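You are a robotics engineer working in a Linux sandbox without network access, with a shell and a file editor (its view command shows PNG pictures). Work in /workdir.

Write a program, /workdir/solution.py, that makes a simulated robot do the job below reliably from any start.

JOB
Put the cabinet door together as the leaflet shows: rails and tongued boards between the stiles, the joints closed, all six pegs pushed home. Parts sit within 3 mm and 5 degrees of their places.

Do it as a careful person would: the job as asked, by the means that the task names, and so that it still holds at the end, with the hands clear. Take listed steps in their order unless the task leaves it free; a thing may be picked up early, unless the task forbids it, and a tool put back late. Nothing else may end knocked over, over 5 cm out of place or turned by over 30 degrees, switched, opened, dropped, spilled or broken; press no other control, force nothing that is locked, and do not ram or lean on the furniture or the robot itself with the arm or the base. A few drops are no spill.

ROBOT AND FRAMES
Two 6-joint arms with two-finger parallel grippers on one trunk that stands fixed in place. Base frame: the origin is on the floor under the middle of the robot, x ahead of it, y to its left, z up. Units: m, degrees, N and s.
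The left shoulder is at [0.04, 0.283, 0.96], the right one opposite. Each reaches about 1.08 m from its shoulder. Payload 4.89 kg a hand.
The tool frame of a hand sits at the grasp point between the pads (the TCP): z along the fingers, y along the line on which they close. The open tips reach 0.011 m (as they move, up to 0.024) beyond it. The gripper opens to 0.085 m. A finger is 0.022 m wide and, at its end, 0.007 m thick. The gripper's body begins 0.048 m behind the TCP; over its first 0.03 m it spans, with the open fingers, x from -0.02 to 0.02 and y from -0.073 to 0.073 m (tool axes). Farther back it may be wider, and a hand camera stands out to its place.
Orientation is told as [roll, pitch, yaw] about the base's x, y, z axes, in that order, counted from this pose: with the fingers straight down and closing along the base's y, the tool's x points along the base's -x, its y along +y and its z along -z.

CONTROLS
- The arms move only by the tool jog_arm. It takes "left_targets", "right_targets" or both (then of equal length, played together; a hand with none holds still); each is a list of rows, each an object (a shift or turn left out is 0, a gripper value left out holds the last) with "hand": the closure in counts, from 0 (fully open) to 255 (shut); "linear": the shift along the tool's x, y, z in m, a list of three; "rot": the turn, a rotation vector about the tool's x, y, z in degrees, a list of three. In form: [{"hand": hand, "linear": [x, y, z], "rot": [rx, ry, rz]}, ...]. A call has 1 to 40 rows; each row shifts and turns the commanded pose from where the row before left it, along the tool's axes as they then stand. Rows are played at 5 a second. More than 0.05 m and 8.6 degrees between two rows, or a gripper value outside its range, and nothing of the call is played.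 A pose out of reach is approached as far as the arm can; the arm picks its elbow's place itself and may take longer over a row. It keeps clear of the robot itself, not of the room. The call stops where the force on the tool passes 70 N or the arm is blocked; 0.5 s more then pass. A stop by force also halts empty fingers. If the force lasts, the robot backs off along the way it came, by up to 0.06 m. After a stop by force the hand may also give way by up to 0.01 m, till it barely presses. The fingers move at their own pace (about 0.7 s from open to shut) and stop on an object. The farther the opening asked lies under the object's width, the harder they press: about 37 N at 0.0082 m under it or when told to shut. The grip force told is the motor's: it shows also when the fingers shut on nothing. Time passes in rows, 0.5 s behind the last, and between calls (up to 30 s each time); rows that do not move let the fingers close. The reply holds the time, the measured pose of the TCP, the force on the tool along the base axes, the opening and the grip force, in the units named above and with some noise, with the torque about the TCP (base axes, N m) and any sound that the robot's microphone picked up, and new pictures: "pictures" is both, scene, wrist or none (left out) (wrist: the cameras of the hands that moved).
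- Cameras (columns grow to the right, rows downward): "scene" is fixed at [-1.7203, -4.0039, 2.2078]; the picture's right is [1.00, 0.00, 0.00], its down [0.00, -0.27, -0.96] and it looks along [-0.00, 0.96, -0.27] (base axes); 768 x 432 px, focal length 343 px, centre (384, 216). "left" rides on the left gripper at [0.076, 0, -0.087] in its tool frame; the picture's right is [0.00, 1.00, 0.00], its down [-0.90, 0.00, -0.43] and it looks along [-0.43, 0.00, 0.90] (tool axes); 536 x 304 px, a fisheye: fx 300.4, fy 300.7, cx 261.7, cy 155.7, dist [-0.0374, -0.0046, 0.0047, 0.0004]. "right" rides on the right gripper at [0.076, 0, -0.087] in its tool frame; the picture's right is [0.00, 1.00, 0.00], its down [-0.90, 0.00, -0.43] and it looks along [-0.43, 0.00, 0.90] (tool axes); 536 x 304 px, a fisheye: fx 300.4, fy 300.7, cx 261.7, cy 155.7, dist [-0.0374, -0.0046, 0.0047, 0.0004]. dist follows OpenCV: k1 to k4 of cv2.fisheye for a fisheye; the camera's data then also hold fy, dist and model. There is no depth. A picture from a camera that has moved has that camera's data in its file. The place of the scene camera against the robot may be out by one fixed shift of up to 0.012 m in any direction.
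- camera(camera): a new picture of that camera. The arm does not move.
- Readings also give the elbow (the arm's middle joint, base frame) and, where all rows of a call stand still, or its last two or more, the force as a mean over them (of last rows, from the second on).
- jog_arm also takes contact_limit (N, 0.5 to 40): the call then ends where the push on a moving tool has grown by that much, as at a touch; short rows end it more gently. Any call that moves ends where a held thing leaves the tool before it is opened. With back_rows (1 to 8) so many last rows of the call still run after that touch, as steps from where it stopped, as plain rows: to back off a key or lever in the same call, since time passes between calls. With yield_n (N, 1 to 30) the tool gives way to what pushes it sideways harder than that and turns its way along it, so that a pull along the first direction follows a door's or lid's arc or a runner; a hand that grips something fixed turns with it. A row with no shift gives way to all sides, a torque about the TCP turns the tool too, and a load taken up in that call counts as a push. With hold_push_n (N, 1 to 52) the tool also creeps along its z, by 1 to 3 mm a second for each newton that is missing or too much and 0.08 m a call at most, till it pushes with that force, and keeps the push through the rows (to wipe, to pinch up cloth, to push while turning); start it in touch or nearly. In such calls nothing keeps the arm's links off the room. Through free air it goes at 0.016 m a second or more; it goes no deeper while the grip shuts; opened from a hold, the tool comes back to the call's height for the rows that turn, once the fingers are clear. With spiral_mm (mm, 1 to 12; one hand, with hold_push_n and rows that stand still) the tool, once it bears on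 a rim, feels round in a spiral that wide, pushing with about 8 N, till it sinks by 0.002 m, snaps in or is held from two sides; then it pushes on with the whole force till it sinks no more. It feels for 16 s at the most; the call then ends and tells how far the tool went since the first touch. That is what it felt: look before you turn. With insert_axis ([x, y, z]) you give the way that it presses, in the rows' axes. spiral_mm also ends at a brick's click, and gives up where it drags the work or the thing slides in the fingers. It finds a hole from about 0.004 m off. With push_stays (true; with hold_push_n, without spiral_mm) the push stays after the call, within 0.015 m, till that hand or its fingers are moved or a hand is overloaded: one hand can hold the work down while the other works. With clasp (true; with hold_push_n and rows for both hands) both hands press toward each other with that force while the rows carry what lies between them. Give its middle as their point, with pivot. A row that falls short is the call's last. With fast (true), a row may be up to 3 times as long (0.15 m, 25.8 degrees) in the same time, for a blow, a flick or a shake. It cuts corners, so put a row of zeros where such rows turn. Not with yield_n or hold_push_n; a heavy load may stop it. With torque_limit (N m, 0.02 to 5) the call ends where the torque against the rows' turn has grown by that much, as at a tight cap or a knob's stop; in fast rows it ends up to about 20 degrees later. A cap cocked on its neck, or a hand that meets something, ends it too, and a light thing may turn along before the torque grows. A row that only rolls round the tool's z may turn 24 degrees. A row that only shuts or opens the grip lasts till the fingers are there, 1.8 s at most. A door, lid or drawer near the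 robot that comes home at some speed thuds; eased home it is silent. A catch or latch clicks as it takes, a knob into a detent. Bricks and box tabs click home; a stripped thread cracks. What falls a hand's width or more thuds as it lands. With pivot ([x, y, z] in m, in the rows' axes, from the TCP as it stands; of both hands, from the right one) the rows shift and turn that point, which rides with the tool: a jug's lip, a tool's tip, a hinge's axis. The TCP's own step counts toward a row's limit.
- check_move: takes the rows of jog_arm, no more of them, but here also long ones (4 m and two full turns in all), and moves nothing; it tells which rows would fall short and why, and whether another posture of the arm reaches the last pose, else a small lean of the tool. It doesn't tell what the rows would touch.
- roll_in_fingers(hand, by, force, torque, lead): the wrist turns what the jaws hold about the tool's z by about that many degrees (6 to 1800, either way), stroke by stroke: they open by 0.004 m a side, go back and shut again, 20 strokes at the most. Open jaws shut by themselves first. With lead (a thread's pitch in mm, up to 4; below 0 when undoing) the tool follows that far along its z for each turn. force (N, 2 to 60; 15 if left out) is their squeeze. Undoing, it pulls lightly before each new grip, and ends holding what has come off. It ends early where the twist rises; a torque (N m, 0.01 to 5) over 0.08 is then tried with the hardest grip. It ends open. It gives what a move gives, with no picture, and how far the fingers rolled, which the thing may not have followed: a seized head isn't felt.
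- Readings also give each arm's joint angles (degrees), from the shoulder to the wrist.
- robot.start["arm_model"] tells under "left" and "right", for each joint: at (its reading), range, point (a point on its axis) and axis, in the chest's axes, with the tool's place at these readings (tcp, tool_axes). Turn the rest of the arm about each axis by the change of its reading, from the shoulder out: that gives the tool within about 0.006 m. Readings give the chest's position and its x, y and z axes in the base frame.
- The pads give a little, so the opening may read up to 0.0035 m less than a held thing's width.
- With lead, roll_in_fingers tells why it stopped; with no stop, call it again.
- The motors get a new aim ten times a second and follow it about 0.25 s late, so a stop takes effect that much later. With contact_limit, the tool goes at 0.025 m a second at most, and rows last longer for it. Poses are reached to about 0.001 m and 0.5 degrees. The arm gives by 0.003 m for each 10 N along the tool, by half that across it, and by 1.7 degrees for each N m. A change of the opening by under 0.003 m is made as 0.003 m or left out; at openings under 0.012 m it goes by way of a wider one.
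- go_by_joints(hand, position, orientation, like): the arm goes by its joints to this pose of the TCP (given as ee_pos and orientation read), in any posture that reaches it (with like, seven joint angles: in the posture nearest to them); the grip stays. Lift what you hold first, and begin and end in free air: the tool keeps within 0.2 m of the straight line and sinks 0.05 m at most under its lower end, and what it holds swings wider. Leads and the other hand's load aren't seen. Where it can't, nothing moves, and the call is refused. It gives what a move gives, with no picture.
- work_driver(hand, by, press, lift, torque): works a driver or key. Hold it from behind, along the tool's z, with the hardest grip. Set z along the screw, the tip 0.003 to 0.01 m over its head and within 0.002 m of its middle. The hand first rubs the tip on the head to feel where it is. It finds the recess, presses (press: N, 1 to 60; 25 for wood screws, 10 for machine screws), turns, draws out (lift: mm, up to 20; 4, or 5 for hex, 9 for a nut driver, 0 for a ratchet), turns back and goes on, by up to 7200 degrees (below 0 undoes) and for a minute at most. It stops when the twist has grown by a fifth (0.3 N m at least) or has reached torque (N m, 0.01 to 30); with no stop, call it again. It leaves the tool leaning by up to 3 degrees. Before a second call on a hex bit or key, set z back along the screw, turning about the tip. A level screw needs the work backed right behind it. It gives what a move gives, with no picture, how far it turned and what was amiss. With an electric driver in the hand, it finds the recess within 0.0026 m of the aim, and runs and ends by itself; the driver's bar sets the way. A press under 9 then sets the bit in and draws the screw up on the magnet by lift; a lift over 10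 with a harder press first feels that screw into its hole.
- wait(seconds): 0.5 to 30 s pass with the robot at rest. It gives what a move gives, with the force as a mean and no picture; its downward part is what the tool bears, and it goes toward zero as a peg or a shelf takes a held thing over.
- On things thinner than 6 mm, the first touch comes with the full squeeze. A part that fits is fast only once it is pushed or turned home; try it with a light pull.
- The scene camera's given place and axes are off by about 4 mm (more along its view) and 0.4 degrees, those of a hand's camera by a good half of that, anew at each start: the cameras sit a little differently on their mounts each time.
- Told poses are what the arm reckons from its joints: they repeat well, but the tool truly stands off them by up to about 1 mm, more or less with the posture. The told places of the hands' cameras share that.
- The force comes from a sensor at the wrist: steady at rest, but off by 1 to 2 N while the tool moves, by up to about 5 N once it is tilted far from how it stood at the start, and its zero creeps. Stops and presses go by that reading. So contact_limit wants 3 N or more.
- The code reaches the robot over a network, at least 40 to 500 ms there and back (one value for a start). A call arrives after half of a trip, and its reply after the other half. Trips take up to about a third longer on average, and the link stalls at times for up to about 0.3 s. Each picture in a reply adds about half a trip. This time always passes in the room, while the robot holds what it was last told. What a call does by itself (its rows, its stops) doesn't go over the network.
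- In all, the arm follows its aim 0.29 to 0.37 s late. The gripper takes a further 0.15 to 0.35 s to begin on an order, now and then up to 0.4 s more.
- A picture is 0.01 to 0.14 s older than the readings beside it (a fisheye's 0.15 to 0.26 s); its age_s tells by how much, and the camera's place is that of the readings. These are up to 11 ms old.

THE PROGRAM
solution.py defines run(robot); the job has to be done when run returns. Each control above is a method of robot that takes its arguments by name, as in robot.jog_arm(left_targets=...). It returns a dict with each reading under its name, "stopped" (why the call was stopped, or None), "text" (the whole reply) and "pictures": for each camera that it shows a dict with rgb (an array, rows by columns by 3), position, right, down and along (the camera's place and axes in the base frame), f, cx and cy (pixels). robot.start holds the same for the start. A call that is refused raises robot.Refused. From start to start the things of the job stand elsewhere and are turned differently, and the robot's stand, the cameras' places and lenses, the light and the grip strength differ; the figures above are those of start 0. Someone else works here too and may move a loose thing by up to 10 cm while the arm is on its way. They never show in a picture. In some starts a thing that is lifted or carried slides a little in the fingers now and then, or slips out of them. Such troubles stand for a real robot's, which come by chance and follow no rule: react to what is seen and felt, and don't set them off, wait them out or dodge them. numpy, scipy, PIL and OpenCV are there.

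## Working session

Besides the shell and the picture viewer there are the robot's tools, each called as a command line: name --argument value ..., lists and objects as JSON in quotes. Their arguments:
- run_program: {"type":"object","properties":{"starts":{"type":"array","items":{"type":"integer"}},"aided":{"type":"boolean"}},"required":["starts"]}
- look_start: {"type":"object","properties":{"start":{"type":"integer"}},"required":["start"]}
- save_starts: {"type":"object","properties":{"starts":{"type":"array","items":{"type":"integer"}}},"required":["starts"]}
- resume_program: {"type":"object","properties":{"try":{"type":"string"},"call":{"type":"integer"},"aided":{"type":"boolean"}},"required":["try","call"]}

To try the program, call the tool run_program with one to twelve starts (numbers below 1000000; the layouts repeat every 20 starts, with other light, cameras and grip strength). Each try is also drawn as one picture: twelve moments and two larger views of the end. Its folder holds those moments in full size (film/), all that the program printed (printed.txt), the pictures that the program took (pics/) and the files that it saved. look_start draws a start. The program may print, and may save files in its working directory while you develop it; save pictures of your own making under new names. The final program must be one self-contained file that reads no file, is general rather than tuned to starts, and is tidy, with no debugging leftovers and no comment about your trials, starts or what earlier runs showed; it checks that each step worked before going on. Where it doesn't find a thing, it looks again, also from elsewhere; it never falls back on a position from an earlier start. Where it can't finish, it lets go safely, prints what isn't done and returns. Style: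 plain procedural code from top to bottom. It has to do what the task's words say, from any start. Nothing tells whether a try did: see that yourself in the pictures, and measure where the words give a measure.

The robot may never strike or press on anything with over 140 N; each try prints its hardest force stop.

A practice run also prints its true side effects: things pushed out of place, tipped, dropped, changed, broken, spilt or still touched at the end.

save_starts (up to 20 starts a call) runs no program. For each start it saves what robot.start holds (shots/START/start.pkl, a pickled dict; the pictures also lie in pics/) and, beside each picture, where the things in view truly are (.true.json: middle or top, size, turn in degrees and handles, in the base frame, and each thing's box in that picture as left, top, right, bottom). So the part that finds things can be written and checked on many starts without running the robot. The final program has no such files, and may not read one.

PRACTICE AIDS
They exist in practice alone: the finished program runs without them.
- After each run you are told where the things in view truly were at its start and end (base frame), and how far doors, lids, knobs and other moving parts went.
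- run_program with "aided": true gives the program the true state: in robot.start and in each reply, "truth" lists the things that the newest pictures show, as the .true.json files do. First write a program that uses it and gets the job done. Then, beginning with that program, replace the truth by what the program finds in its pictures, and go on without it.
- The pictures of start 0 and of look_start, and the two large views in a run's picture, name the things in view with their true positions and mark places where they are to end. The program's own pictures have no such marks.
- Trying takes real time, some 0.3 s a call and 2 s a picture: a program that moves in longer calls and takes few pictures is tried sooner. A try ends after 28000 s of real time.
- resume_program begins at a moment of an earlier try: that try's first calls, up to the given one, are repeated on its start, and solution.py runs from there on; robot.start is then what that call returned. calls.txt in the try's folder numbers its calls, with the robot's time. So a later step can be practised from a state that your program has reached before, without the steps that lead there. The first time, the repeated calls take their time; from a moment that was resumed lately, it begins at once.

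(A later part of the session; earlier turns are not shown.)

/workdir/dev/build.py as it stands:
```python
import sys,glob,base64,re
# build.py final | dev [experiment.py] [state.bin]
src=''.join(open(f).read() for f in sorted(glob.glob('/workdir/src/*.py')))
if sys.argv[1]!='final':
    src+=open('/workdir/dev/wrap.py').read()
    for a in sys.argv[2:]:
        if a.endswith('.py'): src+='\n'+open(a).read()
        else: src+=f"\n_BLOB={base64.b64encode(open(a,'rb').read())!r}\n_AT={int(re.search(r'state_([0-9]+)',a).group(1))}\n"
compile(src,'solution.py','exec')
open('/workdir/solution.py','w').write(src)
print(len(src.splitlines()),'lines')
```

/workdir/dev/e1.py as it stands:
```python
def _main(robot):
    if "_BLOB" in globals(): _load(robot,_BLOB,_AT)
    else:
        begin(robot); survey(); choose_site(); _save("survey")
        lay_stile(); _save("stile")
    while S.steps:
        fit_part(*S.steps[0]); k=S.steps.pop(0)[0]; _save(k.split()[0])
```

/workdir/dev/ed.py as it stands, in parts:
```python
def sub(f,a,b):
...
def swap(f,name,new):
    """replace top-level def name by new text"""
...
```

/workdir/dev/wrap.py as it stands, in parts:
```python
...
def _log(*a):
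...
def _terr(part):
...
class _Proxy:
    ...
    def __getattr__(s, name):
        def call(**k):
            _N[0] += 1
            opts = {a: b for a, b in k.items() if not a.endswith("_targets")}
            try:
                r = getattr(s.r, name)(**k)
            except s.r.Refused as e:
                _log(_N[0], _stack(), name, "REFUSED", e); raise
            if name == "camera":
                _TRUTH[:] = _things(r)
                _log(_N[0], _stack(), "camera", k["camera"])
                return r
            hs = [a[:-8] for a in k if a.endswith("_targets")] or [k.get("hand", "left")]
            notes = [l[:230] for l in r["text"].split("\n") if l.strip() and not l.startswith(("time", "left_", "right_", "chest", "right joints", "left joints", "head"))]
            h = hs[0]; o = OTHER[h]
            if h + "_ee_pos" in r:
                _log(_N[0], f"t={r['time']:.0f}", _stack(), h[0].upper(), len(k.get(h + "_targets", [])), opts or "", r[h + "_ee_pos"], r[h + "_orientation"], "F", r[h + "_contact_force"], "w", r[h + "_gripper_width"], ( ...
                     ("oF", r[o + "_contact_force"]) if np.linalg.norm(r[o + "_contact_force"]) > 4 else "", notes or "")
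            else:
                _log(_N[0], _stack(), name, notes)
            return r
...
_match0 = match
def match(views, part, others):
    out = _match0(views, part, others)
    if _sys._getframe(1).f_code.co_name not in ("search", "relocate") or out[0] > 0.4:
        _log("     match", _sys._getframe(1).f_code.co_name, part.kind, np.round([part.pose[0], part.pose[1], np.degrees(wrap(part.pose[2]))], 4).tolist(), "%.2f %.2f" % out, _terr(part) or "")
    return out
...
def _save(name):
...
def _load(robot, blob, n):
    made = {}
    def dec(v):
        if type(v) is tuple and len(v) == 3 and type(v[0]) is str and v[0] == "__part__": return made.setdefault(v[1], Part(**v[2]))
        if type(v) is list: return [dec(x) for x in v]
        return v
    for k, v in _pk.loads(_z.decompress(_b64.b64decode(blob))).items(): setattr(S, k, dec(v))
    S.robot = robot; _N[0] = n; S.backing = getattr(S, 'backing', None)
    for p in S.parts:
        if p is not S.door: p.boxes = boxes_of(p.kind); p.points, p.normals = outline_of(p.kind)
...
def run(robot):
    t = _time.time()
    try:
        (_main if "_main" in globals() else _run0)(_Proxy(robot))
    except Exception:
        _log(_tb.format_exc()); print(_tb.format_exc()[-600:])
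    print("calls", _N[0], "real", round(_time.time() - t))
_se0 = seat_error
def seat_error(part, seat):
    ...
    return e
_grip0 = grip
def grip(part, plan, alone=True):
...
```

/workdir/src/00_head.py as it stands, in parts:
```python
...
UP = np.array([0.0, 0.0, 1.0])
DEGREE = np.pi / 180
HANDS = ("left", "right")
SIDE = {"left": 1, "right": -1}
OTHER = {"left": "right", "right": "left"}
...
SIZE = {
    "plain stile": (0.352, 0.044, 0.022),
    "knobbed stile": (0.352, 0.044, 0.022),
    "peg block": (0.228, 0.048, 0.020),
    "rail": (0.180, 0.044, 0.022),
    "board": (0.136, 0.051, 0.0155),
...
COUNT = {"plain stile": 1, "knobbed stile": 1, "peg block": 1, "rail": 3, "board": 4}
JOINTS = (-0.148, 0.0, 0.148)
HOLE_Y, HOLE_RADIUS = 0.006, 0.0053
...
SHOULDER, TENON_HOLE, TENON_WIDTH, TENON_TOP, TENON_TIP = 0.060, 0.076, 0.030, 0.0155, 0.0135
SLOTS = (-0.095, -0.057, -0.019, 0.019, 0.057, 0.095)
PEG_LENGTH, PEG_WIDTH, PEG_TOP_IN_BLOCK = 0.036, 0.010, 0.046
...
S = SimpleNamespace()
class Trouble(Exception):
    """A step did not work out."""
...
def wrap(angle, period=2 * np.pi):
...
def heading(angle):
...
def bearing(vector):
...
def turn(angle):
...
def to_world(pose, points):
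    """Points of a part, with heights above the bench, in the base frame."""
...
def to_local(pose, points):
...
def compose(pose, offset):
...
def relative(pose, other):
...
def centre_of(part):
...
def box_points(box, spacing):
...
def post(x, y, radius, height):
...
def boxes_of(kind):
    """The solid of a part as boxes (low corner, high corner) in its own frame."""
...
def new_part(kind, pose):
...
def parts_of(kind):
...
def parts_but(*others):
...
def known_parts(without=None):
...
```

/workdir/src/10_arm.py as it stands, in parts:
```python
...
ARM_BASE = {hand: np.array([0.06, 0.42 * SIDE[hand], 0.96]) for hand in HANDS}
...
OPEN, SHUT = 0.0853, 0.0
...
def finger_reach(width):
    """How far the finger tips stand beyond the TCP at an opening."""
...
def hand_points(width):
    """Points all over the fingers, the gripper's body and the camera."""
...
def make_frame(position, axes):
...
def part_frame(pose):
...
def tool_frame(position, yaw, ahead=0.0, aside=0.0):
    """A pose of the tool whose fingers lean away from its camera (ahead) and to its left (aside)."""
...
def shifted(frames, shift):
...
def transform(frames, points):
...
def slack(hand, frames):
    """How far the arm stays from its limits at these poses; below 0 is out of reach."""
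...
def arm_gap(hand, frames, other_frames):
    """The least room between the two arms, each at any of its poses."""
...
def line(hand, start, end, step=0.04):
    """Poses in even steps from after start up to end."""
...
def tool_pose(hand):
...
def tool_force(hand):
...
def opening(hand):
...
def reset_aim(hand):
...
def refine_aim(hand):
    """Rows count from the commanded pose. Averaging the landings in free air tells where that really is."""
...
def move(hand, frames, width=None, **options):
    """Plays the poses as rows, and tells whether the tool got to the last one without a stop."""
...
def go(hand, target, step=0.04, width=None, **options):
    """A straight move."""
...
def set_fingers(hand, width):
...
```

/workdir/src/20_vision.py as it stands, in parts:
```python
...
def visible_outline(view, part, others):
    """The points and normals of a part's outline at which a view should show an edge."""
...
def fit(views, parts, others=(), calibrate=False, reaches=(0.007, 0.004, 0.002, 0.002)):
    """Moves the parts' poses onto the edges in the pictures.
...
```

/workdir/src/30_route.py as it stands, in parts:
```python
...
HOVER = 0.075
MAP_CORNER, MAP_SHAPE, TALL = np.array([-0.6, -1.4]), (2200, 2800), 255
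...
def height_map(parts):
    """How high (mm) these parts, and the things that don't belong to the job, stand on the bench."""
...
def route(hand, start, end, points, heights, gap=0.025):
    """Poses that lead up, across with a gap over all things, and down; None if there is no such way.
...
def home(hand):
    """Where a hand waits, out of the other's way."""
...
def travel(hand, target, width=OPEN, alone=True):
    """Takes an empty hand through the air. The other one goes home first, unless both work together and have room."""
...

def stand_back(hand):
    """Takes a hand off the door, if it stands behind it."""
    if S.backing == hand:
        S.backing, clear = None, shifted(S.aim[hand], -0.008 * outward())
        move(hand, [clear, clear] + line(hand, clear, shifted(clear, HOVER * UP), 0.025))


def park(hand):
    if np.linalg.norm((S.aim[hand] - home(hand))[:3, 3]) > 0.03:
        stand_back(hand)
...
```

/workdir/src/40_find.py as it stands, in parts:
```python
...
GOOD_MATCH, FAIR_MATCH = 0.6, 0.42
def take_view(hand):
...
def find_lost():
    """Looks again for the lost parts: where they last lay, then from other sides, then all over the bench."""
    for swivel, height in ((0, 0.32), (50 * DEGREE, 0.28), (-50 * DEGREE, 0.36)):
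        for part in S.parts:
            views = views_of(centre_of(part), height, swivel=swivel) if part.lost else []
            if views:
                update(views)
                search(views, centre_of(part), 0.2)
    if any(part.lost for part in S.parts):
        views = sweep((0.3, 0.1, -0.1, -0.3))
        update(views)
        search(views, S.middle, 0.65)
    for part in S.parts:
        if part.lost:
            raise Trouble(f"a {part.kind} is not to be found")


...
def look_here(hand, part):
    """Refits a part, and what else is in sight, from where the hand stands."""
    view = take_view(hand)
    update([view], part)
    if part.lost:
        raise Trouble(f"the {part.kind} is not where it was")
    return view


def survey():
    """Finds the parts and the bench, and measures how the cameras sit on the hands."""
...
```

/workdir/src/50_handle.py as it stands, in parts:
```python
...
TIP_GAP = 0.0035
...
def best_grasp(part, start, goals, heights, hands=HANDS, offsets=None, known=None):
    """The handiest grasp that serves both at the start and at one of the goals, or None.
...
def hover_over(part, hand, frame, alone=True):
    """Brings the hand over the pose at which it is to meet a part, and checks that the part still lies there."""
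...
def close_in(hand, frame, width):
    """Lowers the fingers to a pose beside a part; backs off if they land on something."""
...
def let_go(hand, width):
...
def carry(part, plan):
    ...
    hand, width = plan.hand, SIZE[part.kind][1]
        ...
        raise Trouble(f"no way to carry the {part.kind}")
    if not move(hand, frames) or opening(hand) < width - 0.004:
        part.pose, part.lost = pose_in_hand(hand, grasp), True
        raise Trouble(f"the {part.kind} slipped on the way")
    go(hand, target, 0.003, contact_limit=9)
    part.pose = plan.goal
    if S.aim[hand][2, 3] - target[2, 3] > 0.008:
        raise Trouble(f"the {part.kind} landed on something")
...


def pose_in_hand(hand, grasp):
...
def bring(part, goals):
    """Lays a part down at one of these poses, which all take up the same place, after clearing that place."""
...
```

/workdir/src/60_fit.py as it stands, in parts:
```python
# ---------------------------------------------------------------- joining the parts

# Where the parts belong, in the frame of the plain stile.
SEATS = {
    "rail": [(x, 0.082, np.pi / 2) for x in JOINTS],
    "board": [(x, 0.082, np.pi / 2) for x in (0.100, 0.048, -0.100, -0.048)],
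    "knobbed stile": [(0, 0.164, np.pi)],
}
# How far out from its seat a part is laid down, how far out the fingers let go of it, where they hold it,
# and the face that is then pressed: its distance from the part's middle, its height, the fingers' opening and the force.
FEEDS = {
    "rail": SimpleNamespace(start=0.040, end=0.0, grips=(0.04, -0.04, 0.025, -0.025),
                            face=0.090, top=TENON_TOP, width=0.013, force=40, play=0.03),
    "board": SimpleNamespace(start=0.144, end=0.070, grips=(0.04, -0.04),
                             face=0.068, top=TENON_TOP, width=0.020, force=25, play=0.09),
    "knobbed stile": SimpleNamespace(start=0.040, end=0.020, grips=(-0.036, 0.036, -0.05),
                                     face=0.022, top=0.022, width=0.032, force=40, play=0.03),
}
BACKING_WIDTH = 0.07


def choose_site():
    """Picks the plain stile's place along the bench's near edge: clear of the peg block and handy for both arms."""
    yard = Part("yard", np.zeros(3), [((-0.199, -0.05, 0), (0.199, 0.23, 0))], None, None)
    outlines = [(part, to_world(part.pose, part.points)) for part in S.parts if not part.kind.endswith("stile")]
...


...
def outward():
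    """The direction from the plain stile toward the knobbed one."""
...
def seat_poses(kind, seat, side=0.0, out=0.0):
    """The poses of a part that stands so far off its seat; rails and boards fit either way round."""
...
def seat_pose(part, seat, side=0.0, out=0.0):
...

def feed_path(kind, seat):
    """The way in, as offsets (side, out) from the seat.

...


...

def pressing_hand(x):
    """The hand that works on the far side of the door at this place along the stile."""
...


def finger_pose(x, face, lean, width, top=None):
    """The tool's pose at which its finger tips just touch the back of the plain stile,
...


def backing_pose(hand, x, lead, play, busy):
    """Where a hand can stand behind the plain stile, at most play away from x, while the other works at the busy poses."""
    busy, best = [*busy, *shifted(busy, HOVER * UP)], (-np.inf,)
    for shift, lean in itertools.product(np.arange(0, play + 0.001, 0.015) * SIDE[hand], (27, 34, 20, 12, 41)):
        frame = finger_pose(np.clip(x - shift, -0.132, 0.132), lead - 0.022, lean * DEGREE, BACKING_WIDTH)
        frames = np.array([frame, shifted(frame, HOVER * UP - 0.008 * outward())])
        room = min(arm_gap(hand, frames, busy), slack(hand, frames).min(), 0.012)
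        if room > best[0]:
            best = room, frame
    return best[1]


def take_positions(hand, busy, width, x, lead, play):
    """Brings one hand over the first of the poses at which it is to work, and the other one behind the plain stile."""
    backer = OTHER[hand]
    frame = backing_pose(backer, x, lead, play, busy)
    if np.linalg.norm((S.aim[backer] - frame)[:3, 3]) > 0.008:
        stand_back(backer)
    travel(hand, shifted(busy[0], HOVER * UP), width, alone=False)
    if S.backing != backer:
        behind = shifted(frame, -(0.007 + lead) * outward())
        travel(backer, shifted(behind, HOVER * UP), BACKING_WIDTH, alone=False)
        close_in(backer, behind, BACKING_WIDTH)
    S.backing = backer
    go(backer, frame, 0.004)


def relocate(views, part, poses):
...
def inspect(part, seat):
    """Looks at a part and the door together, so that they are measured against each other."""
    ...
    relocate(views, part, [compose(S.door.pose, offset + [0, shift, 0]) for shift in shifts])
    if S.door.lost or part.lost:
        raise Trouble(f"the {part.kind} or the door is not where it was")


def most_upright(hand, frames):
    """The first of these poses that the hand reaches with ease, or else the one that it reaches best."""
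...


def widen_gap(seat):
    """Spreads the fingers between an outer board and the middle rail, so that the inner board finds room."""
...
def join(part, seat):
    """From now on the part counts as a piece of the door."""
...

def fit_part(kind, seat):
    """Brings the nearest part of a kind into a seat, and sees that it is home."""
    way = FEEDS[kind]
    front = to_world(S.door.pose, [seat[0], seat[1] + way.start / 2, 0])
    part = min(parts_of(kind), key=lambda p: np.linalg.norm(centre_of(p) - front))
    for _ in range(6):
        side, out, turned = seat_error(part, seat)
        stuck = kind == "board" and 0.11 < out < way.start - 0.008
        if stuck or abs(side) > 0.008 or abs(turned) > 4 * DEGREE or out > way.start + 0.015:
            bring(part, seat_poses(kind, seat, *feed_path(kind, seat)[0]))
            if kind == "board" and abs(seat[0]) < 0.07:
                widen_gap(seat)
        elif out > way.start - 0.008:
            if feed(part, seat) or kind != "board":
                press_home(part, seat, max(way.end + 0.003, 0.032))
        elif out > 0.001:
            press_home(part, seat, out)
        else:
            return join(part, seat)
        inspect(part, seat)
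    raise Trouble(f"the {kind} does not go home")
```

View /tmp/o.png

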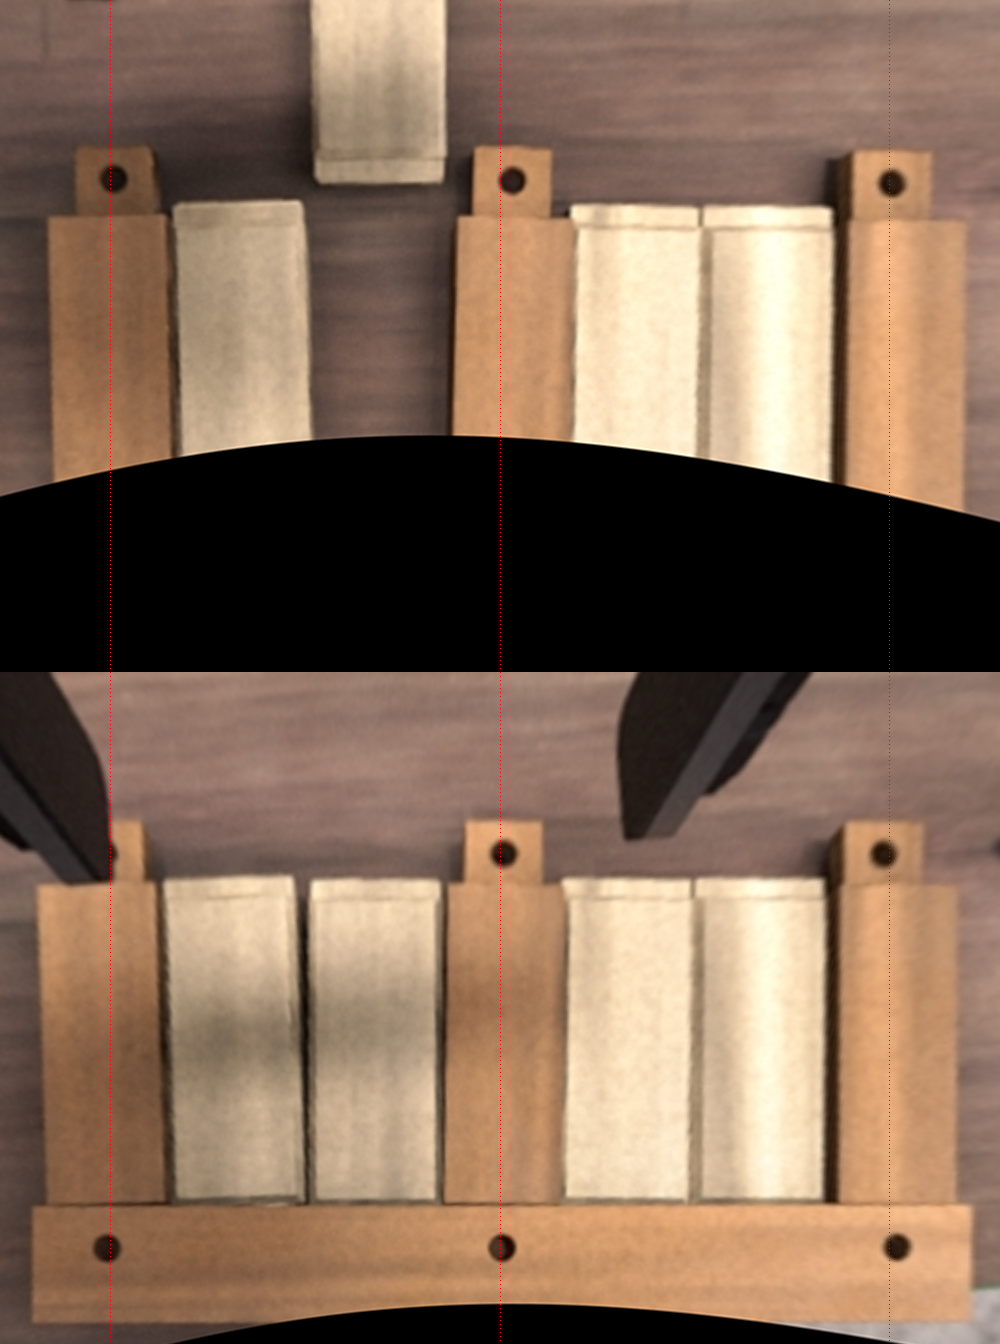

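```bash
cd /workdir; python - <<'EOF'
s=open('src/60_fit.py').read()
new='''# ---------------------------------------------------------------- joining the parts

# Where the parts belong, in the frame of the plain stile.
SEATS = {
    "rail": [(x, 0.082, np.pi / 2) for x in JOINTS],
    "board": [(x, 0.082, np.pi / 2) for x in (0.100, 0.048, -0.100, -0.048)],
    "knobbed stile": [(0, 0.164, np.pi)],
}
# start: how far out from its seat a part is laid down. gate: how far out it is when it catches on a corner.
# end: how far out the fingers let go of it. grips: where they hold it. face, top: how far from its middle and
# how high the face is that is then pressed. width: the opening for that. play: how far aside the other hand may stand.
FEEDS = {
    "rail": SimpleNamespace(start=0.040, gate=0.027, end=0.0, grips=(0.04, -0.04, 0.025, -0.025),
                            face=0.090, top=TENON_TOP, width=0.013, play=0.03),
    "board": SimpleNamespace(start=0.144, gate=0.120, end=0.070, grips=(0.04, -0.04),
                             face=0.068, top=TENON_TIP, width=0.020, play=0.09),
    "knobbed stile": SimpleNamespace(start=0.040, gate=0.027, end=0.012, grips=(-0.036, 0.036, -0.05),
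                                     face=0.022, top=0.022, width=0.032, play=0.03),
}
BACKING_WIDTH, SPREAD_WIDTH = 0.07, 0.036
GIVE = 0.0008  # m for each newton, of both arms together


'''
a=s.index('def choose_site'); b=s.index('def feed_path')
new+=s[a:b]
def grab(name):
    i=s.index('def '+name+'('); j=s.find('\n\n\ndef ',i); j=len(s.rstrip('\n')) if j<0 else j
    return s[i:j]+'\n\n\n'
for n in ('seat_error','pressing_hand','most_upright','finger_pose','backing_pose','take_positions','relocate','inspect'): new+=grab(n)
new+='''def widen_gap(hand, seat):
    """Spreads the fingers between an outer board and the middle rail, so that the inner board finds room."""
    frames = [finger_pose(seat[0], 0.115, lean * DEGREE, SPREAD_WIDTH, 0.01) for lean in (0, 8, 16, 24)]
    frame = most_upright(hand, shifted(frames, 0.004 * UP))
    travel(hand, shifted(frame, HOVER * UP), 0.024)
    close_in(hand, frame, 0.024)
    set_fingers(hand, SPREAD_WIDTH)
    let_go(hand, 0.028)


def slide(hand, part, seat, grasp, offsets, **options):
    """Slides the held part through these offsets (side, out) from its seat, and tells the push that it then meets."""
    frames, before = [S.aim[hand]], tool_force(hand)
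    for offset in offsets:
        corner = part_frame(seat_pose(part, seat, *offset)) @ grasp
        frames += [frames[-1]] + line(hand, frames[-1], corner, 0.004)
    arrived = move(hand, frames[2:], **options)
    part.pose = pose_in_hand(hand, grasp)
    return (tool_force(hand) - before) @ outward() if arrived else np.inf


def thread_board(hand, part, seat, grasp):
    """Leads a board past the corners of its neighbours, and tells whether that worked.

    The outer board of a bay passes with room to spare and is then laid against its rail. The inner one feels for its gap.
    """
    way, outer = FEEDS["board"], np.sign(seat[0]) / 1000
    if abs(seat[0]) > 0.07:
        path = [(-3 * outer, way.start), (-3 * outer, way.gate - 0.006), (1.5 * outer, way.gate - 0.008), (outer, way.end)]
        return slide(hand, part, seat, grasp, path, contact_limit=15) < 10
    for side in outer * np.array([0, 1, -1, 2, -2, 3, -3]):
        slide(hand, part, seat, grasp, [(side, way.gate + 0.012)], contact_limit=10)
        if slide(hand, part, seat, grasp, [(side, way.gate - 0.01)]) < 4.5:
            return slide(hand, part, seat, grasp, [(side, way.end)], contact_limit=15) < 10
    return False


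def feed(part, seat, side):
    """Slides a part that lies in front of its seat toward it, and tells whether it is ready to be pressed home."""
    hand, way = pressing_hand(seat[0]), FEEDS[part.kind]
    if part.kind == "board" and abs(seat[0]) < 0.07:
        widen_gap(hand, seat)
    goal = seat_pose(part, seat, side, way.end)
    grips = tuple(g for g in way.grips if g * heading(goal[2]) @ outward() > -0.01)
    plan = best_grasp(part, part.pose, [goal], height_map(parts_but(part, S.door)), [hand], grips)
    if not plan:
        raise Trouble(f"no grasp to slide the {part.kind} in")
    busy = [part_frame(pose) @ plan.grasp for pose in (part.pose, goal)]
    take_positions(hand, busy, OPEN, to_local(S.door.pose, busy[1][:3, 3])[0], -0.001, way.play)
    door, plan.widths = S.door.pose, np.minimum(plan.widths, SIZE[part.kind][1] + 0.015)
    grasp = grip(part, plan, alone=False)
    S.door.pose = door
    if part.kind == "board":
        ready = thread_board(hand, part, seat, grasp)
    else:
        slide(hand, part, seat, shifted(grasp, -0.0008 * UP), [(side, way.start - 0.002), (side, way.end)], contact_limit=25)
        ready = True
    let_go(hand, SIZE[part.kind][1] + 0.007)
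    return ready


def press(part, seat, x, out, force):
    """Pushes a part that stands at most so far out toward its seat, against the other hand, with about this force.

    The other hand first makes up for what the door has given way so far.
    """
    hand, way = pressing_hand(x), FEEDS[part.kind]
    lead = np.clip(0.002 - relative(S.site, compose(S.door.pose, (x, 0, 0)))[1], 0, 0.004)
    face = seat[1] + way.face + out + lead + 0.007
    start = most_upright(hand, [finger_pose(x, face, lean * DEGREE, way.width, way.top) for lean in (0, 8, 16, 24, 30)])
    seated = shifted(start, -(out + 0.007) * outward())
    end = shifted(seated, -GIVE * force * (outward() + 0.12 * UP))
    take_positions(hand, [start, seated], way.width, x, lead, way.play)
    close_in(hand, start, way.width)
    move(hand, line(hand, start, seated, 0.004) + line(hand, seated, end, 0.003), **({"contact_limit": 40} if force < 40 else {}))
    free = shifted(S.aim[hand], (0.005 + GIVE * max(tool_force(hand) @ outward(), 0)) * outward())
    free[2, 3] = start[2, 3]
    move(hand, line(hand, S.aim[hand], free, 0.006) + [free] + line(hand, free, shifted(free, HOVER * UP), 0.025))
    part.pose = seat_pose(part, seat)


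'''
new+=grab('join')
new+='''def fit_part(kind, seat):
    """Brings the nearest part of a kind into a seat, and sees that it is home."""
    way, sides, force = FEEDS[kind], itertools.cycle((0, 0.0012, -0.0012)), {"board": 18, "rail": 28}.get(kind, 38)
    front = to_world(S.door.pose, [seat[0], seat[1] + way.start / 2, 0])
    part = min(parts_of(kind), key=lambda p: np.linalg.norm(centre_of(p) - front))
    for _ in range(14):
        side, out, turned = seat_error(part, seat)
        joints = np.array(JOINTS if kind == "knobbed stile" else seat[:1])
        gaps = out + (joints - seat[0]) * turned
        if abs(side) > 0.008 or abs(turned) > 5 * DEGREE or out > way.gate - 0.004 and abs(out - way.start) > 0.007:
            bring(part, seat_poses(kind, seat, -0.003 * np.sign(seat[0]) * (abs(seat[0]) == 0.1), way.start))
        elif out > way.start - 0.007:
            if feed(part, seat, next(sides)):
                press(part, seat, seat[0], way.end + 0.003 if kind == "board" else way.gate + 0.003, force)
        elif gaps.max() > 0.0008:
            x = joints[gaps.argmax()] if np.ptp(gaps) > 0.0015 or out < 0.002 else seat[0]
            force = min(force + 10, 58)
            press(part, seat, x, gaps.max(), force)
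        else:
            return join(part, seat)
        inspect(part, seat)
    raise Trouble(f"the {kind} does not go home")


'''
open('src/60_fit.py','w').write(new)
exec(open('dev/ed.py').read())
sub('dev/wrap.py','''("oF", r[o + "_contact_force"])''','''("oF", r[o + "_contact_force"], r[o + "_ee_pos"][2])''')
sub('dev/wrap.py','''    if _sys._getframe(1).f_code.co_name not in ("search", "relocate") or out[0] > 0.4:''','''    if _sys._getframe(1).f_code.co_name not in ("search", "relocate") or out[0] > 0.75:''')
sub('dev/wrap.py','''_grip0 = grip''','''_rel0 = relocate
def relocate(views, part, poses):
    _rel0(views, part, poses)
    sh = _match0(views, part, known_parts())[0]
    if sh <= 0.75: _log("     relocate weak", part.kind, "%.2f" % sh, _terr(part) or "")
    if part is S.door and len(parts_of("rail")) == 0 and not part.lost:
        st = new_part("plain stile", part.pose); rails = [new_part("rail", compose(st.pose, s)) for s in SEATS["rail"]]
        fit(views, [st], rails); o = []
        for r, s in zip(rails, SEATS["rail"]):
            fit(views, [r], [st] + parts_of("knobbed stile"), reaches=(0.004, 0.003, 0.002, 0.002)); e = relative(part.pose, r.pose) - s
            o.append("%.1f/%.1f" % ((e[0] - 0.076 * e[2]) * 1000, e[1] * 1000))
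        _log("     tenons", *o, "door", np.round(relative(S.site, part.pose) * [1000, 1000, 57.3], 1))
_grip0 = grip''')
EOF
python dev/build.py dev dev/e1.py
```

```text
1553 lines
```

run_program --starts '[1,5,18]' --aided true

```text
start 1: the program ran to its end; ended at 242 s after 95 calls; force stops 0; side effects: none; picture: runs/020_start1/film.png
truly, at the start (base frame, m): plain door stile middle [0.877, -0.043, 0.751], turned 119.0 degrees; knobbed door stile middle [0.685, -0.029, 0.764], turned -83.0 degrees; door rail middle [0.878, 0.207, 0.751], turned -103.0 degrees; door rail middle [0.929, 0.312, 0.751], turned -91.0 degrees; door rail middle [0.93, 0.392, 0.751], turned -83.0 degrees; tongued board middle [0.709, -0.27, 0.749], turned -91.0 degrees; tongued board middle [0.747, -0.396, 0.749], turned -69.0 degrees; tongued board middle [0.895, -0.263, 0.749], turned -96.0 degrees; tongued board middle [0.957, -0.389, 0.749], turned -61.0 degrees; door peg middle [0.701, 0.434, 0.768], turned -93.0 degrees; door peg middle [0.699, 0.396, 0.768], turned -93.0 degrees; door peg middle [0.697, 0.358, 0.768], turned -93.0 degrees; door peg middle [0.695, 0.32, 0.768], turned -93.0 degrees; door peg middle [0.693, 0.282, 0.768], turned -93.0 degrees; door peg middle [0.691, 0.244, 0.768], turned -93.0 degrees; peg block middle [0.696, 0.339, 0.75], turned -93.0 degrees
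truly, at the end (base frame, m): plain door stile middle [0.646, -0.017, 0.751], turned 90.0 degrees; knobbed door stile middle [0.8, -0.489, 0.764], turned -179.0 degrees; door rail middle [0.748, 0.13, 0.751], turned -90.0 degrees; door rail middle [0.929, 0.312, 0.751], turned -91.0 degrees; door rail middle [0.93, 0.392, 0.751], turned -83.0 degrees; tongued board middle [0.709, -0.27, 0.749], turned -91.0 degrees; tongued board middle [0.747, -0.396, 0.749], turned -69.0 degrees; tongued board middle [0.895, -0.263, 0.749], turned -96.0 degrees; tongued board middle [0.957, -0.389, 0.749], turned -61.0 degrees; door peg middle [0.701, 0.434, 0.768], turned -93.0 degrees; door peg middle [0.699, 0.396, 0.768], turned -93.0 degrees; door peg middle [0.697, 0.358, 0.768], turned -93.0 degrees; door peg middle [0.695, 0.32, 0.768], turned -93.0 degrees; door peg middle [0.693, 0.282, 0.768], turned -93.0 degrees; door peg middle [0.691, 0.244, 0.768], turned -93.0 degrees; peg block middle [0.696, 0.339, 0.75], turned -93.0 degrees
lse way.gate + 0.003, force)
    ~~~~~^^^^^^^^^^^^^^^^^^^^^^^^^^^^^^^^^^^^^^^^^^^^^^^^^^^^^^^^^^^^^^^^^^^^^^^^^^^^^^^^^^^^^^
  File "solution.py", line 1364, in press
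    take_positions(hand, [start, seated], way.width, x, lead, way.play)
    ~~~~~~~~~~~~~~^^^^^^^^^^^^^^^^^^^^^^^^^^^^^^^^^^^^^^^^^^^^^^^^^^^^^
  File "solution.py", line 1264, in take_positions
    close_in(backer, behind, BACKING_WIDTH)
    ~~~~~~~~^^^^^^^^^^^^^^^^^^^^^^^^^^^^^^^
  File "solution.py", line 1010, in close_in
    raise Trouble("the fingers landed on something")
<run_path>.Trouble: the fingers landed on something

calls 95 real 218

start 5: the program ran to its end; ended at 165 s after 68 calls; force stops 0; side effects: none; picture: runs/020_start5/film.png
truly, at the start (base frame, m): plain door stile middle [0.919, -0.062, 0.751], turned -94.0 degrees; knobbed door stile middle [0.782, -0.102, 0.764], turned 99.0 degrees; door rail middle [0.848, 0.163, 0.751], turned -94.0 degrees; door rail middle [0.829, 0.243, 0.751], turned -93.0 degrees; door rail middle [0.975, 0.38, 0.751], turned -83.0 degrees; tongued board middle [0.724, -0.332, 0.749], turned -81.0 degrees; tongued board middle [0.735, -0.457, 0.749], turned -77.0 degrees; tongued board middle [1.018, -0.308, 0.749], turned -107.0 degrees; tongued board middle [0.971, -0.446, 0.749], turned -91.0 degrees; door peg middle [0.666, 0.364, 0.768], turned -85.0 degrees; door peg middle [0.669, 0.326, 0.768], turned -85.0 degrees; door peg middle [0.673, 0.288, 0.768], turned -85.0 degrees; door peg middle [0.676, 0.251, 0.768], turned -85.0 degrees; door peg middle [0.68, 0.213, 0.768], turned -85.0 degrees; door peg middle [0.683, 0.175, 0.768], turned -85.0 degrees; peg block middle [0.674, 0.27, 0.75], turned -85.0 degrees
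truly, at the end (base frame, m): plain door stile middle [0.65, -0.064, 0.751], turned 90.0 degrees; knobbed door stile middle [0.8, -0.534, 0.764], turned -179.0 degrees; door rail middle [0.83, 0.147, 0.751], turned -96.0 degrees; door rail middle [0.829, 0.243, 0.751], turned -93.0 degrees; door rail middle [0.975, 0.38, 0.751], turned -83.0 degrees; tongued board middle [0.724, -0.332, 0.749], turned -81.0 degrees; tongued board middle [0.735, -0.457, 0.749], turned -77.0 degrees; tongued board middle [1.018, -0.308, 0.749], turned -107.0 degrees; tongued board middle [0.971, -0.446, 0.749], turned -91.0 degrees; door peg middle [0.666, 0.364, 0.768], turned -85.0 degrees; door peg middle [0.669, 0.326, 0.768], turned -85.0 degrees; door peg middle [0.673, 0.288, 0.768], turned -85.0 degrees; door peg middle [0.676, 0.251, 0.768], turned -85.0 degrees; door peg middle [0.68, 0.213, 0.768], turned -85.0 degrees; door peg middle [0.683, 0.175, 0.768], turned -85.0 degrees; peg block middle [0.674, 0.27, 0.75], turned -85.0 degrees
ile "solution.py", line 1553, in _main
    fit_part(*S.steps[0]); k=S.steps.pop(0)[0]; _save(k.split()[0])
    ~~~~~~~~^^^^^^^^^^^^^
  File "solution.py", line 1400, in fit_part
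    bring(part, seat_poses(kind, seat, -0.003 * np.sign(seat[0]) * (abs(seat[0]) == 0.1), way.start))
    ~~~~~^^^^^^^^^^^^^^^^^^^^^^^^^^^^^^^^^^^^^^^^^^^^^^^^^^^^^^^^^^^^^^^^^^^^^^^^^^^^^^^^^^^^^^^^^^^^
  File "solution.py", line 1146, in bring
    return carry(part, plan)
  File "solution.py", line 1051, in carry
    raise Trouble(f"the {part.kind} slipped on the way")
<run_path>.Trouble: the rail slipped on the way

calls 68 real 152

start 18: the program ran to its end; ended at 244 s after 116 calls; force stops 0; side effects: none; picture: runs/020_start18/film.png
truly, at the start (base frame, m): plain door stile middle [0.729, 0.521, 0.751], turned -32.0 degrees; knobbed door stile middle [0.648, 0.359, 0.764], turned 114.0 degrees; door rail middle [0.559, 0.658, 0.751], turned -44.0 degrees; door rail middle [0.501, 0.711, 0.751], turned -52.0 degrees; door rail middle [0.478, 0.829, 0.751], turned -47.0 degrees; tongued board middle [0.839, 0.215, 0.749], turned -43.0 degrees; tongued board middle [0.884, 0.142, 0.749], turned -34.0 degrees; tongued board middle [1.086, 0.35, 0.749], turned -23.0 degrees; door peg middle [0.337, 0.675, 0.768], turned -60.0 degrees; door peg middle [0.356, 0.642, 0.768], turned -60.0 degrees; door peg middle [0.375, 0.609, 0.768], turned -60.0 degrees; door peg middle [0.394, 0.576, 0.768], turned -60.0 degrees; door peg middle [0.414, 0.543, 0.768], turned -60.0 degrees; door peg middle [0.433, 0.511, 0.768], turned -60.0 degrees; peg block middle [0.385, 0.593, 0.75], turned -60.0 degrees
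truly, at the end (base frame, m): plain door stile middle [0.614, 0.311, 0.751], turned 135.0 degrees; knobbed door stile middle [0.793, 0.511, 0.764], turned 135.0 degrees; door rail middle [0.567, 0.473, 0.751], turned -45.0 degrees; door rail middle [0.501, 0.709, 0.751], turned -51.0 degrees; door rail middle [0.478, 0.829, 0.751], turned -47.0 degrees; tongued board middle [0.839, 0.215, 0.749], turned -43.0 degrees; tongued board middle [0.884, 0.142, 0.749], turned -34.0 degrees; door peg middle [0.337, 0.675, 0.768], turned -60.0 degrees; door peg middle [0.394, 0.576, 0.768], turned -60.0 degrees; peg block middle [0.385, 0.593, 0.75], turned -60.0 degrees; leaflet middle [0.89, 0.706, 0.873], turned -37.0 degrees
ile "solution.py", line 1553, in _main
    fit_part(*S.steps[0]); k=S.steps.pop(0)[0]; _save(k.split()[0])
    ~~~~~~~~^^^^^^^^^^^^^
  File "solution.py", line 1400, in fit_part
    bring(part, seat_poses(kind, seat, -0.003 * np.sign(seat[0]) * (abs(seat[0]) == 0.1), way.start))
    ~~~~~^^^^^^^^^^^^^^^^^^^^^^^^^^^^^^^^^^^^^^^^^^^^^^^^^^^^^^^^^^^^^^^^^^^^^^^^^^^^^^^^^^^^^^^^^^^^
  File "solution.py", line 1146, in bring
    return carry(part, plan)
  File "solution.py", line 1051, in carry
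    raise Trouble(f"the {part.kind} slipped on the way")
<run_path>.Trouble: the rail slipped on the way

calls 116 real 238
```

```bash
cd /workdir; python dev/lg.py runs/020_start1 84 95 all | cut -c1-220 | grep -v "camera\|match"; for s in 5 18; do grep -v "^  File\|^    [~a-z(]\|Traceback\|<run\|^$" runs/020_start$s/log.txt | tail -7 | cut -c1-400; done
```

```text
84 t=219 feed>grip>grip>close_in L 15 {cl7} [0.8132 0.1285 0.7652] [-0.1 0.2 -0.2] F [0.3 0.2 0.3] w 0.0587   
85 t=221 feed>grip>grip>set_fingers L 1  [0.8131 0.1285 0.7654] [-0.1 0.1 -0.2] F [0.1 0.3 -0.2] w 0.0439 g44  
     grip rail left in tool mm [0.  0.1 0. ] deg [0.1 0.1 0. ]
87 t=226 fit_part>feed>slide L 12 {cl25} [0.7852 0.128 0.7657] [-0.1 -0.5 0.4] F [1.9 0.1 0.1] w 0.0439 g43 ('oF' [-4.9 0.5 1.9] 0.7628) ["stopped in row 12 (left hand): LIMIT
88 t=227 fit_part>feed>let_go>set_fingers L 1  [0.7852 0.1273 0.7645] [-0.1 0.0 0.0] F [0.1 0.2 -0.1] w 0.0508   
89 t=229 fit_part>feed>let_go L 4  [0.7862 0.1272 0.8392] [-0.1 -0.1 0.0] F [-0.3 0.3 -0.4] w 0.0508   
90 t=231 fit_part>press>take_positions>stand_back R 5  [0.5966 0.1113 0.8376] [0.2 -26.0 0.8] F [-1.4 0.1 0.2] w 0.0706   
91 t=234 fit_part>press>take_positions>travel L 6  [0.8734 0.1273 0.8402] [-0.1 0.5 0.0] F [-0.2 0.2 0.0] w 0.013   
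92 t=235 fit_part>press>take_positions>travel R 4  [0.6075 0.1108 0.837] [-0.2 -20.1 -0.1] F [-1.2 0.4 0.2] w 0.0706   
93 t=237 press>take_positions>close_in>set_fingers R 1  [0.6074 0.1108 0.837] [-0.2 -20.1 -0.1] F [-1.4 0.4 0.2] w 0.0706   
94 t=241 fit_part>press>take_positions>close_in R 15 {cl7} [0.6083 0.1114 0.7761] [0.1 -20.4 0.1] F [-0.8 0.0 5.2] w 0.0608   ["stopped in row 15 (right hand): LIMIT
95 t=242 fit_part>press>take_positions>close_in R 2  [0.6065 0.1099 0.8352] [0.2 -19.6 0.5] F [-0.9 0.0 0.0] w 0.0706   
  !! TROUBLE fit_part>press>take_positions>close_in the fingers landed on something
65 t=161 carry>grip>grip>close_in L 15 {'contact_limit': 7} [0.8487, 0.1626, 0.7652] [-0.1, -0.1, -4.0] F [-0.1, 0.4, 0.5] w 0.0684   
66 t=163 carry>grip>grip>set_fingers L 1  [0.8487, 0.1626, 0.7654] [-0.1, -0.1, -4.0] F [-0.5, 0.4, 0.5] w 0.044 g28  
67 carry>grip>grip>take_view camera left
     match grip rail [0.8484, 0.1627, 175.9519] 1.00 0.34 (0.4 -0.3 -0.0)
     grip rail left in tool mm [-0.3 -0.1  0. ] deg [ 0.1  -0.1  -0.05]
68 t=165 fit_part>bring>carry L 9  [0.7734, 0.0848, 0.7908] [-0.1, -0.4, -0.2] F [0.1, 0.0, 0.4] w 0.0308 g1  ['stopped in row 7 (left hand): the held thing left the tool; the commanded pose is now the measured one']
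  !! TROUBLE fit_part>bring>carry the rail slipped on the way
113 t=241 carry>grip>grip>close_in L 16 {'contact_limit': 7} [0.5011, 0.7139, 0.7653] [0.2, -0.1, 38.3] F [0.9, 0.3, 0.1] w 0.0685   
114 t=243 carry>grip>grip>set_fingers L 1  [0.5011, 0.7139, 0.7654] [0.1, -0.1, 38.3] F [1.4, 0.2, 0.4] w 0.044 g40  
115 carry>grip>grip>take_view camera left
     match grip rail [0.4997, 0.714, 38.3258] 1.00 0.27 (1.0 1.8 0.3)
     grip rail left in tool mm [-1. -1.  0.] deg [-0.1  -0.1   0.03]
116 t=244 fit_part>bring>carry L 17  [0.5268, 0.6732, 0.8124] [0.2, -0.1, 38.9] F [0.6, -0.2, -0.3] w 0.0 g25  ['stopped in row 5 (left hand): the held thing left the tool; the commanded pose is now the measured one']
  !! TROUBLE fit_part>bring>carry the rail slipped on the way
```

```bash
cd /workdir; cat > src/70_pegs.py <<'EOF'
# ---------------------------------------------------------------- pegs

PEG_HOLES = [(x, y) for y in (HOLE_Y, 0.164 - HOLE_Y) for x in JOINTS]
PEG_GRIP, PEG_OPENING, STILE_TOP = 0.013, 0.021, 0.022


def peg_grasp(lean):
    """The tool's pose at a peg, in a frame at the peg's top whose z runs along it."""
    frame = tool_frame(np.zeros(3), 0, lean)
    frame[:3, 3] = -(PEG_GRIP - 0.006) * UP - frame[:3, 2] * (finger_reach(PEG_WIDTH) - 0.006)
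    return frame


def upright(hand, top):
    """The frame of a peg that stands with its top at this point, turned away from the hand's arm."""
    return make_frame(top, turn(bearing(top - ARM_BASE[hand])))


def slot_top(slot):
    return to_world(parts_of("peg block")[0].pose, [slot, 0, PEG_TOP_IN_BLOCK])


def hole_top(hole, depth):
    """Where the top of a peg is that sits so deep in a hole."""
    return to_world(S.door.pose, [*hole, STILE_TOP + PEG_LENGTH - depth])


def plan_peg(hole):
    """The hand, the slot and the grasp with which a peg gets to this hole most nearly upright."""
    for lean in np.arange(0, 45, 5) * DEGREE:
        grasp, options = peg_grasp(lean), []
        for hand, slot in itertools.product(HANDS, S.slots):
            frames = np.array([upright(hand, top) @ grasp for top in (slot_top(slot), hole_top(hole, 0))])
            room = min(slack(hand, frames).min(), slack(hand, shifted(frames, HOVER * UP)).min())
            options.append((min(room, 0.03), -np.linalg.norm(slot_top(slot) - hole_top(hole, 0)), hand, slot))
        room, _, hand, slot = max(options)
        if room > 0.008:
            return hand, slot, grasp
    raise Trouble("no arm gets from the pegs to the hole")


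def take_peg(hand, slot, grasp):
    """Draws a peg out of the block."""
    block = parts_of("peg block")[0]
    hover_over(block, hand, upright(hand, slot_top(slot)) @ grasp)
    close_in(hand, upright(hand, slot_top(slot)) @ grasp, PEG_OPENING)
    set_fingers(hand, SHUT)
    S.slots.remove(slot)
    block.boxes = boxes_of("peg block")[:1] + [post(x, 0, 0.006, PEG_TOP_IN_BLOCK) for x in S.slots]
    if opening(hand) < PEG_WIDTH / 2:
        let_go(hand, PEG_OPENING)
        raise Trouble("a peg is missing from the block")
    S.held[hand] = "peg"
    go(hand, shifted(S.aim[hand], 0.02 * UP), 0.004)


def locate_hole(hand, hole):
    """Refits the door from where the hand stands, and then the hole's own stile. Gives the hole's mouth."""
    views = [take_view(hand)]
    relocate(views, S.door, [compose(S.door.pose, (x, y, 0)) for x in (0, -0.007, 0.007) for y in (0, -0.007, 0.007)])
    if S.door.lost:
        raise Trouble("the door is not where it was")
    return to_world(S.door.pose, [*hole, STILE_TOP])


def start_peg(hand, hole, grasp):
    """Takes the held peg to a hole and sets it in."""
    points = np.concatenate([hand_points(PEG_WIDTH), transform(np.linalg.inv(grasp), box_points(post(0, 0, 0.006, -PEG_LENGTH), 1))])
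    frames = route(hand, S.aim[hand], upright(hand, hole_top(hole, -0.03)) @ grasp, points, height_map(S.parts), 0.015)
    if frames is None or not move(hand, frames) or opening(hand) < PEG_WIDTH / 2:
        raise Trouble("the peg did not get to its hole")
    refine_aim(hand)
    locate_hole(hand, hole)
    go(hand, upright(hand, hole_top(hole, -0.003)) @ grasp, 0.006)
    down = (-UP @ S.aim[hand][:3, :3]).tolist()
    S.reading = S.robot.jog_arm(**{hand + "_targets": [{}] * 3}, hold_push_n=15, spiral_mm=4, insert_axis=down)
    reset_aim(hand)
    depth = (upright(hand, hole_top(hole, 0)) @ grasp)[2, 3] - S.aim[hand][2, 3]
    let_go(hand, PEG_OPENING)
    return depth


def press_peg(hole, depth, force):
    """Pushes a peg down with the shut finger tips, and tells how deep it then sits."""
    top, options = hole_top(hole, depth), []
    for lean, hand in itertools.product(np.arange(0, 35, 5) * DEGREE, sorted(HANDS, key=lambda h: np.linalg.norm(top - ARM_BASE[h]))):
        frame = tool_frame(top, bearing(top - ARM_BASE[hand]), lean)
        frame[:3, 3] -= frame[:3, 2] * (finger_reach(SHUT) + 0.004 * np.sin(lean))
        options.append((min(slack(hand, frame), slack(hand, shifted(frame, HOVER * UP)), 0.01), hand, frame))
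    _, hand, frame = max(options, key=lambda option: option[0])
    travel(hand, shifted(frame, 0.012 * UP), SHUT)
    go(hand, shifted(frame, -(STILE_TOP - depth + 0.0003 * force) * UP), 0.003)
    depth += frame[2, 3] - tool_pose(hand)[2, 3]
    go(hand, shifted(frame, 0.03 * UP), 0.01)
    return depth


def peg(hole):
    hand, slot, grasp = plan_peg(hole)
    take_peg(hand, slot, grasp)
    depth = start_peg(hand, hole, grasp)
    _log("   started", depth)
    depth = press_peg(hole, depth, 45)
    _log("   pressed", depth)
    S.door.boxes.append(post(*hole, 0.006, STILE_TOP + PEG_LENGTH - depth))


EOF
cat > src/90_run.py <<'EOF'
# ---------------------------------------------------------------- the job

def begin(robot):
    S.robot, S.reading = robot, robot.start
    S.bench, S.mount = 0.74, {hand: np.zeros(6) for hand in HANDS}
    S.aim, S.doubt, S.held, S.backing = {}, {}, {hand: None for hand in HANDS}, None
    for hand in HANDS:
        reset_aim(hand)
    S.ahead = bearing(S.aim["left"][:3, 3] + S.aim["right"][:3, 3])
    S.hub, S.middle = (depth * heading(S.ahead) + S.bench * UP for depth in (0.6, 0.82))
    S.obstacles = np.zeros(MAP_SHAPE, np.uint8)
    S.parts = [new_part(kind, (0, 0, 0)) for kind in SIZE for _ in range(COUNT[kind])]
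    for part in S.parts:
        part.lost = True
    S.door = parts_of("plain stile")[0]
    S.steps = [(kind, seat) for kind in SEATS for seat in SEATS[kind]]
    S.slots = list(SLOTS)


def free_hands():
    """Sets down what the hands hold, and takes them up and away."""
    for hand in HANDS:
        if S.held[hand] and opening(hand) > PEG_WIDTH / 2:
            height = S.aim[hand][2, 3] - S.bench - finger_reach(opening(hand))
            go(hand, shifted(S.aim[hand], (TIP_GAP - height) * UP), 0.004, contact_limit=7)
            let_go(hand, opening(hand) + 0.01)
        S.held[hand] = None
        stand_back(hand)


def attempt(step, *details):
    """Does a step. After trouble it frees the hands, looks for what is missing and tries again."""
    for tries_left in range(7, -1, -1):
        try:
            find_lost()
            return step(*details)
        except Trouble as trouble:
            if not tries_left:
                raise
            print(f"{trouble}; trying again")
            free_hands()


def run(robot):
    begin(robot)
    survey()
EOF
cat > dev/e1.py <<'EOF'
def _main(robot):
    if "_BLOB" in globals(): _load(robot,_BLOB,_AT)
    else:
        begin(robot); survey(); choose_site(); _save("survey")
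        attempt(lay_stile); _save("stile")
    while S.steps:
        attempt(fit_part,*S.steps[0]); k=S.steps.pop(0)[0]; _save(k.split()[0])
    if "_PEGS" in globals():
        for hole in PEG_HOLES: peg(hole)
EOF
python - <<'EOF'
exec(open('dev/ed.py').read())
f='src/30_route.py'
swap(f,'stand_back','''
def stand_back(hand):
    """If the hand stands behind the door, it makes up for what it has given way, and then comes off."""
    if S.backing and S.backing[0] == hand:
        (_, frame), S.backing = S.backing, None
        clear = shifted(frame, -0.008 * outward())
        move(hand, line(hand, S.aim[hand], frame, 0.003) + [frame, frame, clear, clear]
             + line(hand, clear, shifted(clear, HOVER * UP), 0.025))
''')
f='src/60_fit.py'
swap(f,'backing_pose','''
def backing_pose(hand, x, lead, play, busy):
    """Where a hand can stand behind the plain stile, at most play away from x, while the other works at the busy poses.

    If it stands well already, it stays.
    """
    busy, options = [*busy, *shifted(busy, HOVER * UP)], []
    for shift, lean in itertools.product(np.arange(0, play + 0.001, 0.015) * SIDE[hand], (27, 34, 20, 12, 41)):
        frame = finger_pose(np.clip(x - shift, -0.132, 0.132), lead - 0.022, lean * DEGREE, BACKING_WIDTH)
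        frames = np.array([frame, shifted(frame, HOVER * UP - 0.008 * outward())])
        room = min(arm_gap(hand, frames, busy), slack(hand, frames).min(), 0.012)
        stays = bool(S.backing) and np.abs(frame - S.backing[1]).max() < 0.007 and room > 0.002
        options.append((stays, room, frame))
    return max(options, key=lambda option: option[:2])[::2]
''')
swap(f,'take_positions','''
def take_positions(hand, busy, width, x, lead, play):
    """Brings one hand over the first of the poses at which it is to work, and the other one behind the plain stile."""
    backer = OTHER[hand]
    stays, frame = backing_pose(backer, x, lead, play, busy)
    if not stays:
        stand_back(backer)
    travel(hand, shifted(busy[0], HOVER * UP), width, alone=False)
    if not S.backing:
        behind = shifted(frame, -(0.009 + lead) * outward())
        travel(backer, shifted(behind, HOVER * UP), BACKING_WIDTH, alone=False)
        close_in(backer, behind, BACKING_WIDTH)
    S.backing = backer, frame
    go(backer, frame, 0.004)
''')
sub(f,'''    if S.door.lost or part.lost:
        raise Trouble(f"the {part.kind} or the door is not where it was")
''','''    if S.door.lost or part.lost:
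        raise Trouble(f"the {part.kind} or the door is not where it was")
    update(views, parts_but(part, S.door))
''')
f='src/40_find.py'
swap(f,'update','''
def update(views, parts, focus=None):
    """Refits those of the parts that these views show well. Those that are not where they were count as lost."""
    for part in sorted((p for p in parts if not p.lost), key=lambda p: p is not focus):
        before, least = part.pose, 0.12 if part is focus else 0.35
        if max(len(visible_outline(view, part, known_parts())[0]) for view in views) > least * len(part.points):
            fit(views, [part], known_parts(part))
            share, shown = match(views, part, known_parts())
            if share < FAIR_MATCH:
                part.pose, part.lost = before, shown > 0.5 or part is focus
        elif part is focus:
            part.lost = True
''')
s=open(f).read().replace("update(views)","update(views, S.parts)").replace("update([view], part)","update([view], S.parts, part)"); open(f,'w').write(s)
f='src/50_handle.py'
sub(f,'''    if not move(hand, frames) or opening(hand) < width - 0.004:
        part.pose, part.lost = pose_in_hand(hand, grasp), True
        raise Trouble(f"the {part.kind} slipped on the way")
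''','''    if not move(hand, frames) or opening(hand) < width - 0.004:
        part.pose, part.lost = pose_in_hand(hand, grasp), True
        if "left the tool" in S.reading["text"] or opening(hand) < width - 0.004:
            S.held[hand] = None
        raise Trouble(f"the {part.kind} slipped on the way")
''')
sub('dev/wrap.py',"S.backing = getattr(S, 'backing', None)","S.backing = getattr(S, 'backing', None); S.slots = getattr(S, 'slots', list(SLOTS))")
sub('dev/wrap.py',"print(_tb.format_exc()[-600:])","print(_tb.format_exc()[-200:])")
sub('dev/wrap.py','''_grip0 = grip''','''_carry0 = carry
def carry(part, plan):
    _carry0(part, plan)
    e = relative(plan.goal, part.pose) * [1000, 1000, 57.3]
    if np.abs(e).max() > 2: _log("     LAID OFF", part.kind, np.round(e, 1))
_grip0 = grip''')
EOF
python dev/build.py dev dev/e1.py
```

```text
1702 lines
```

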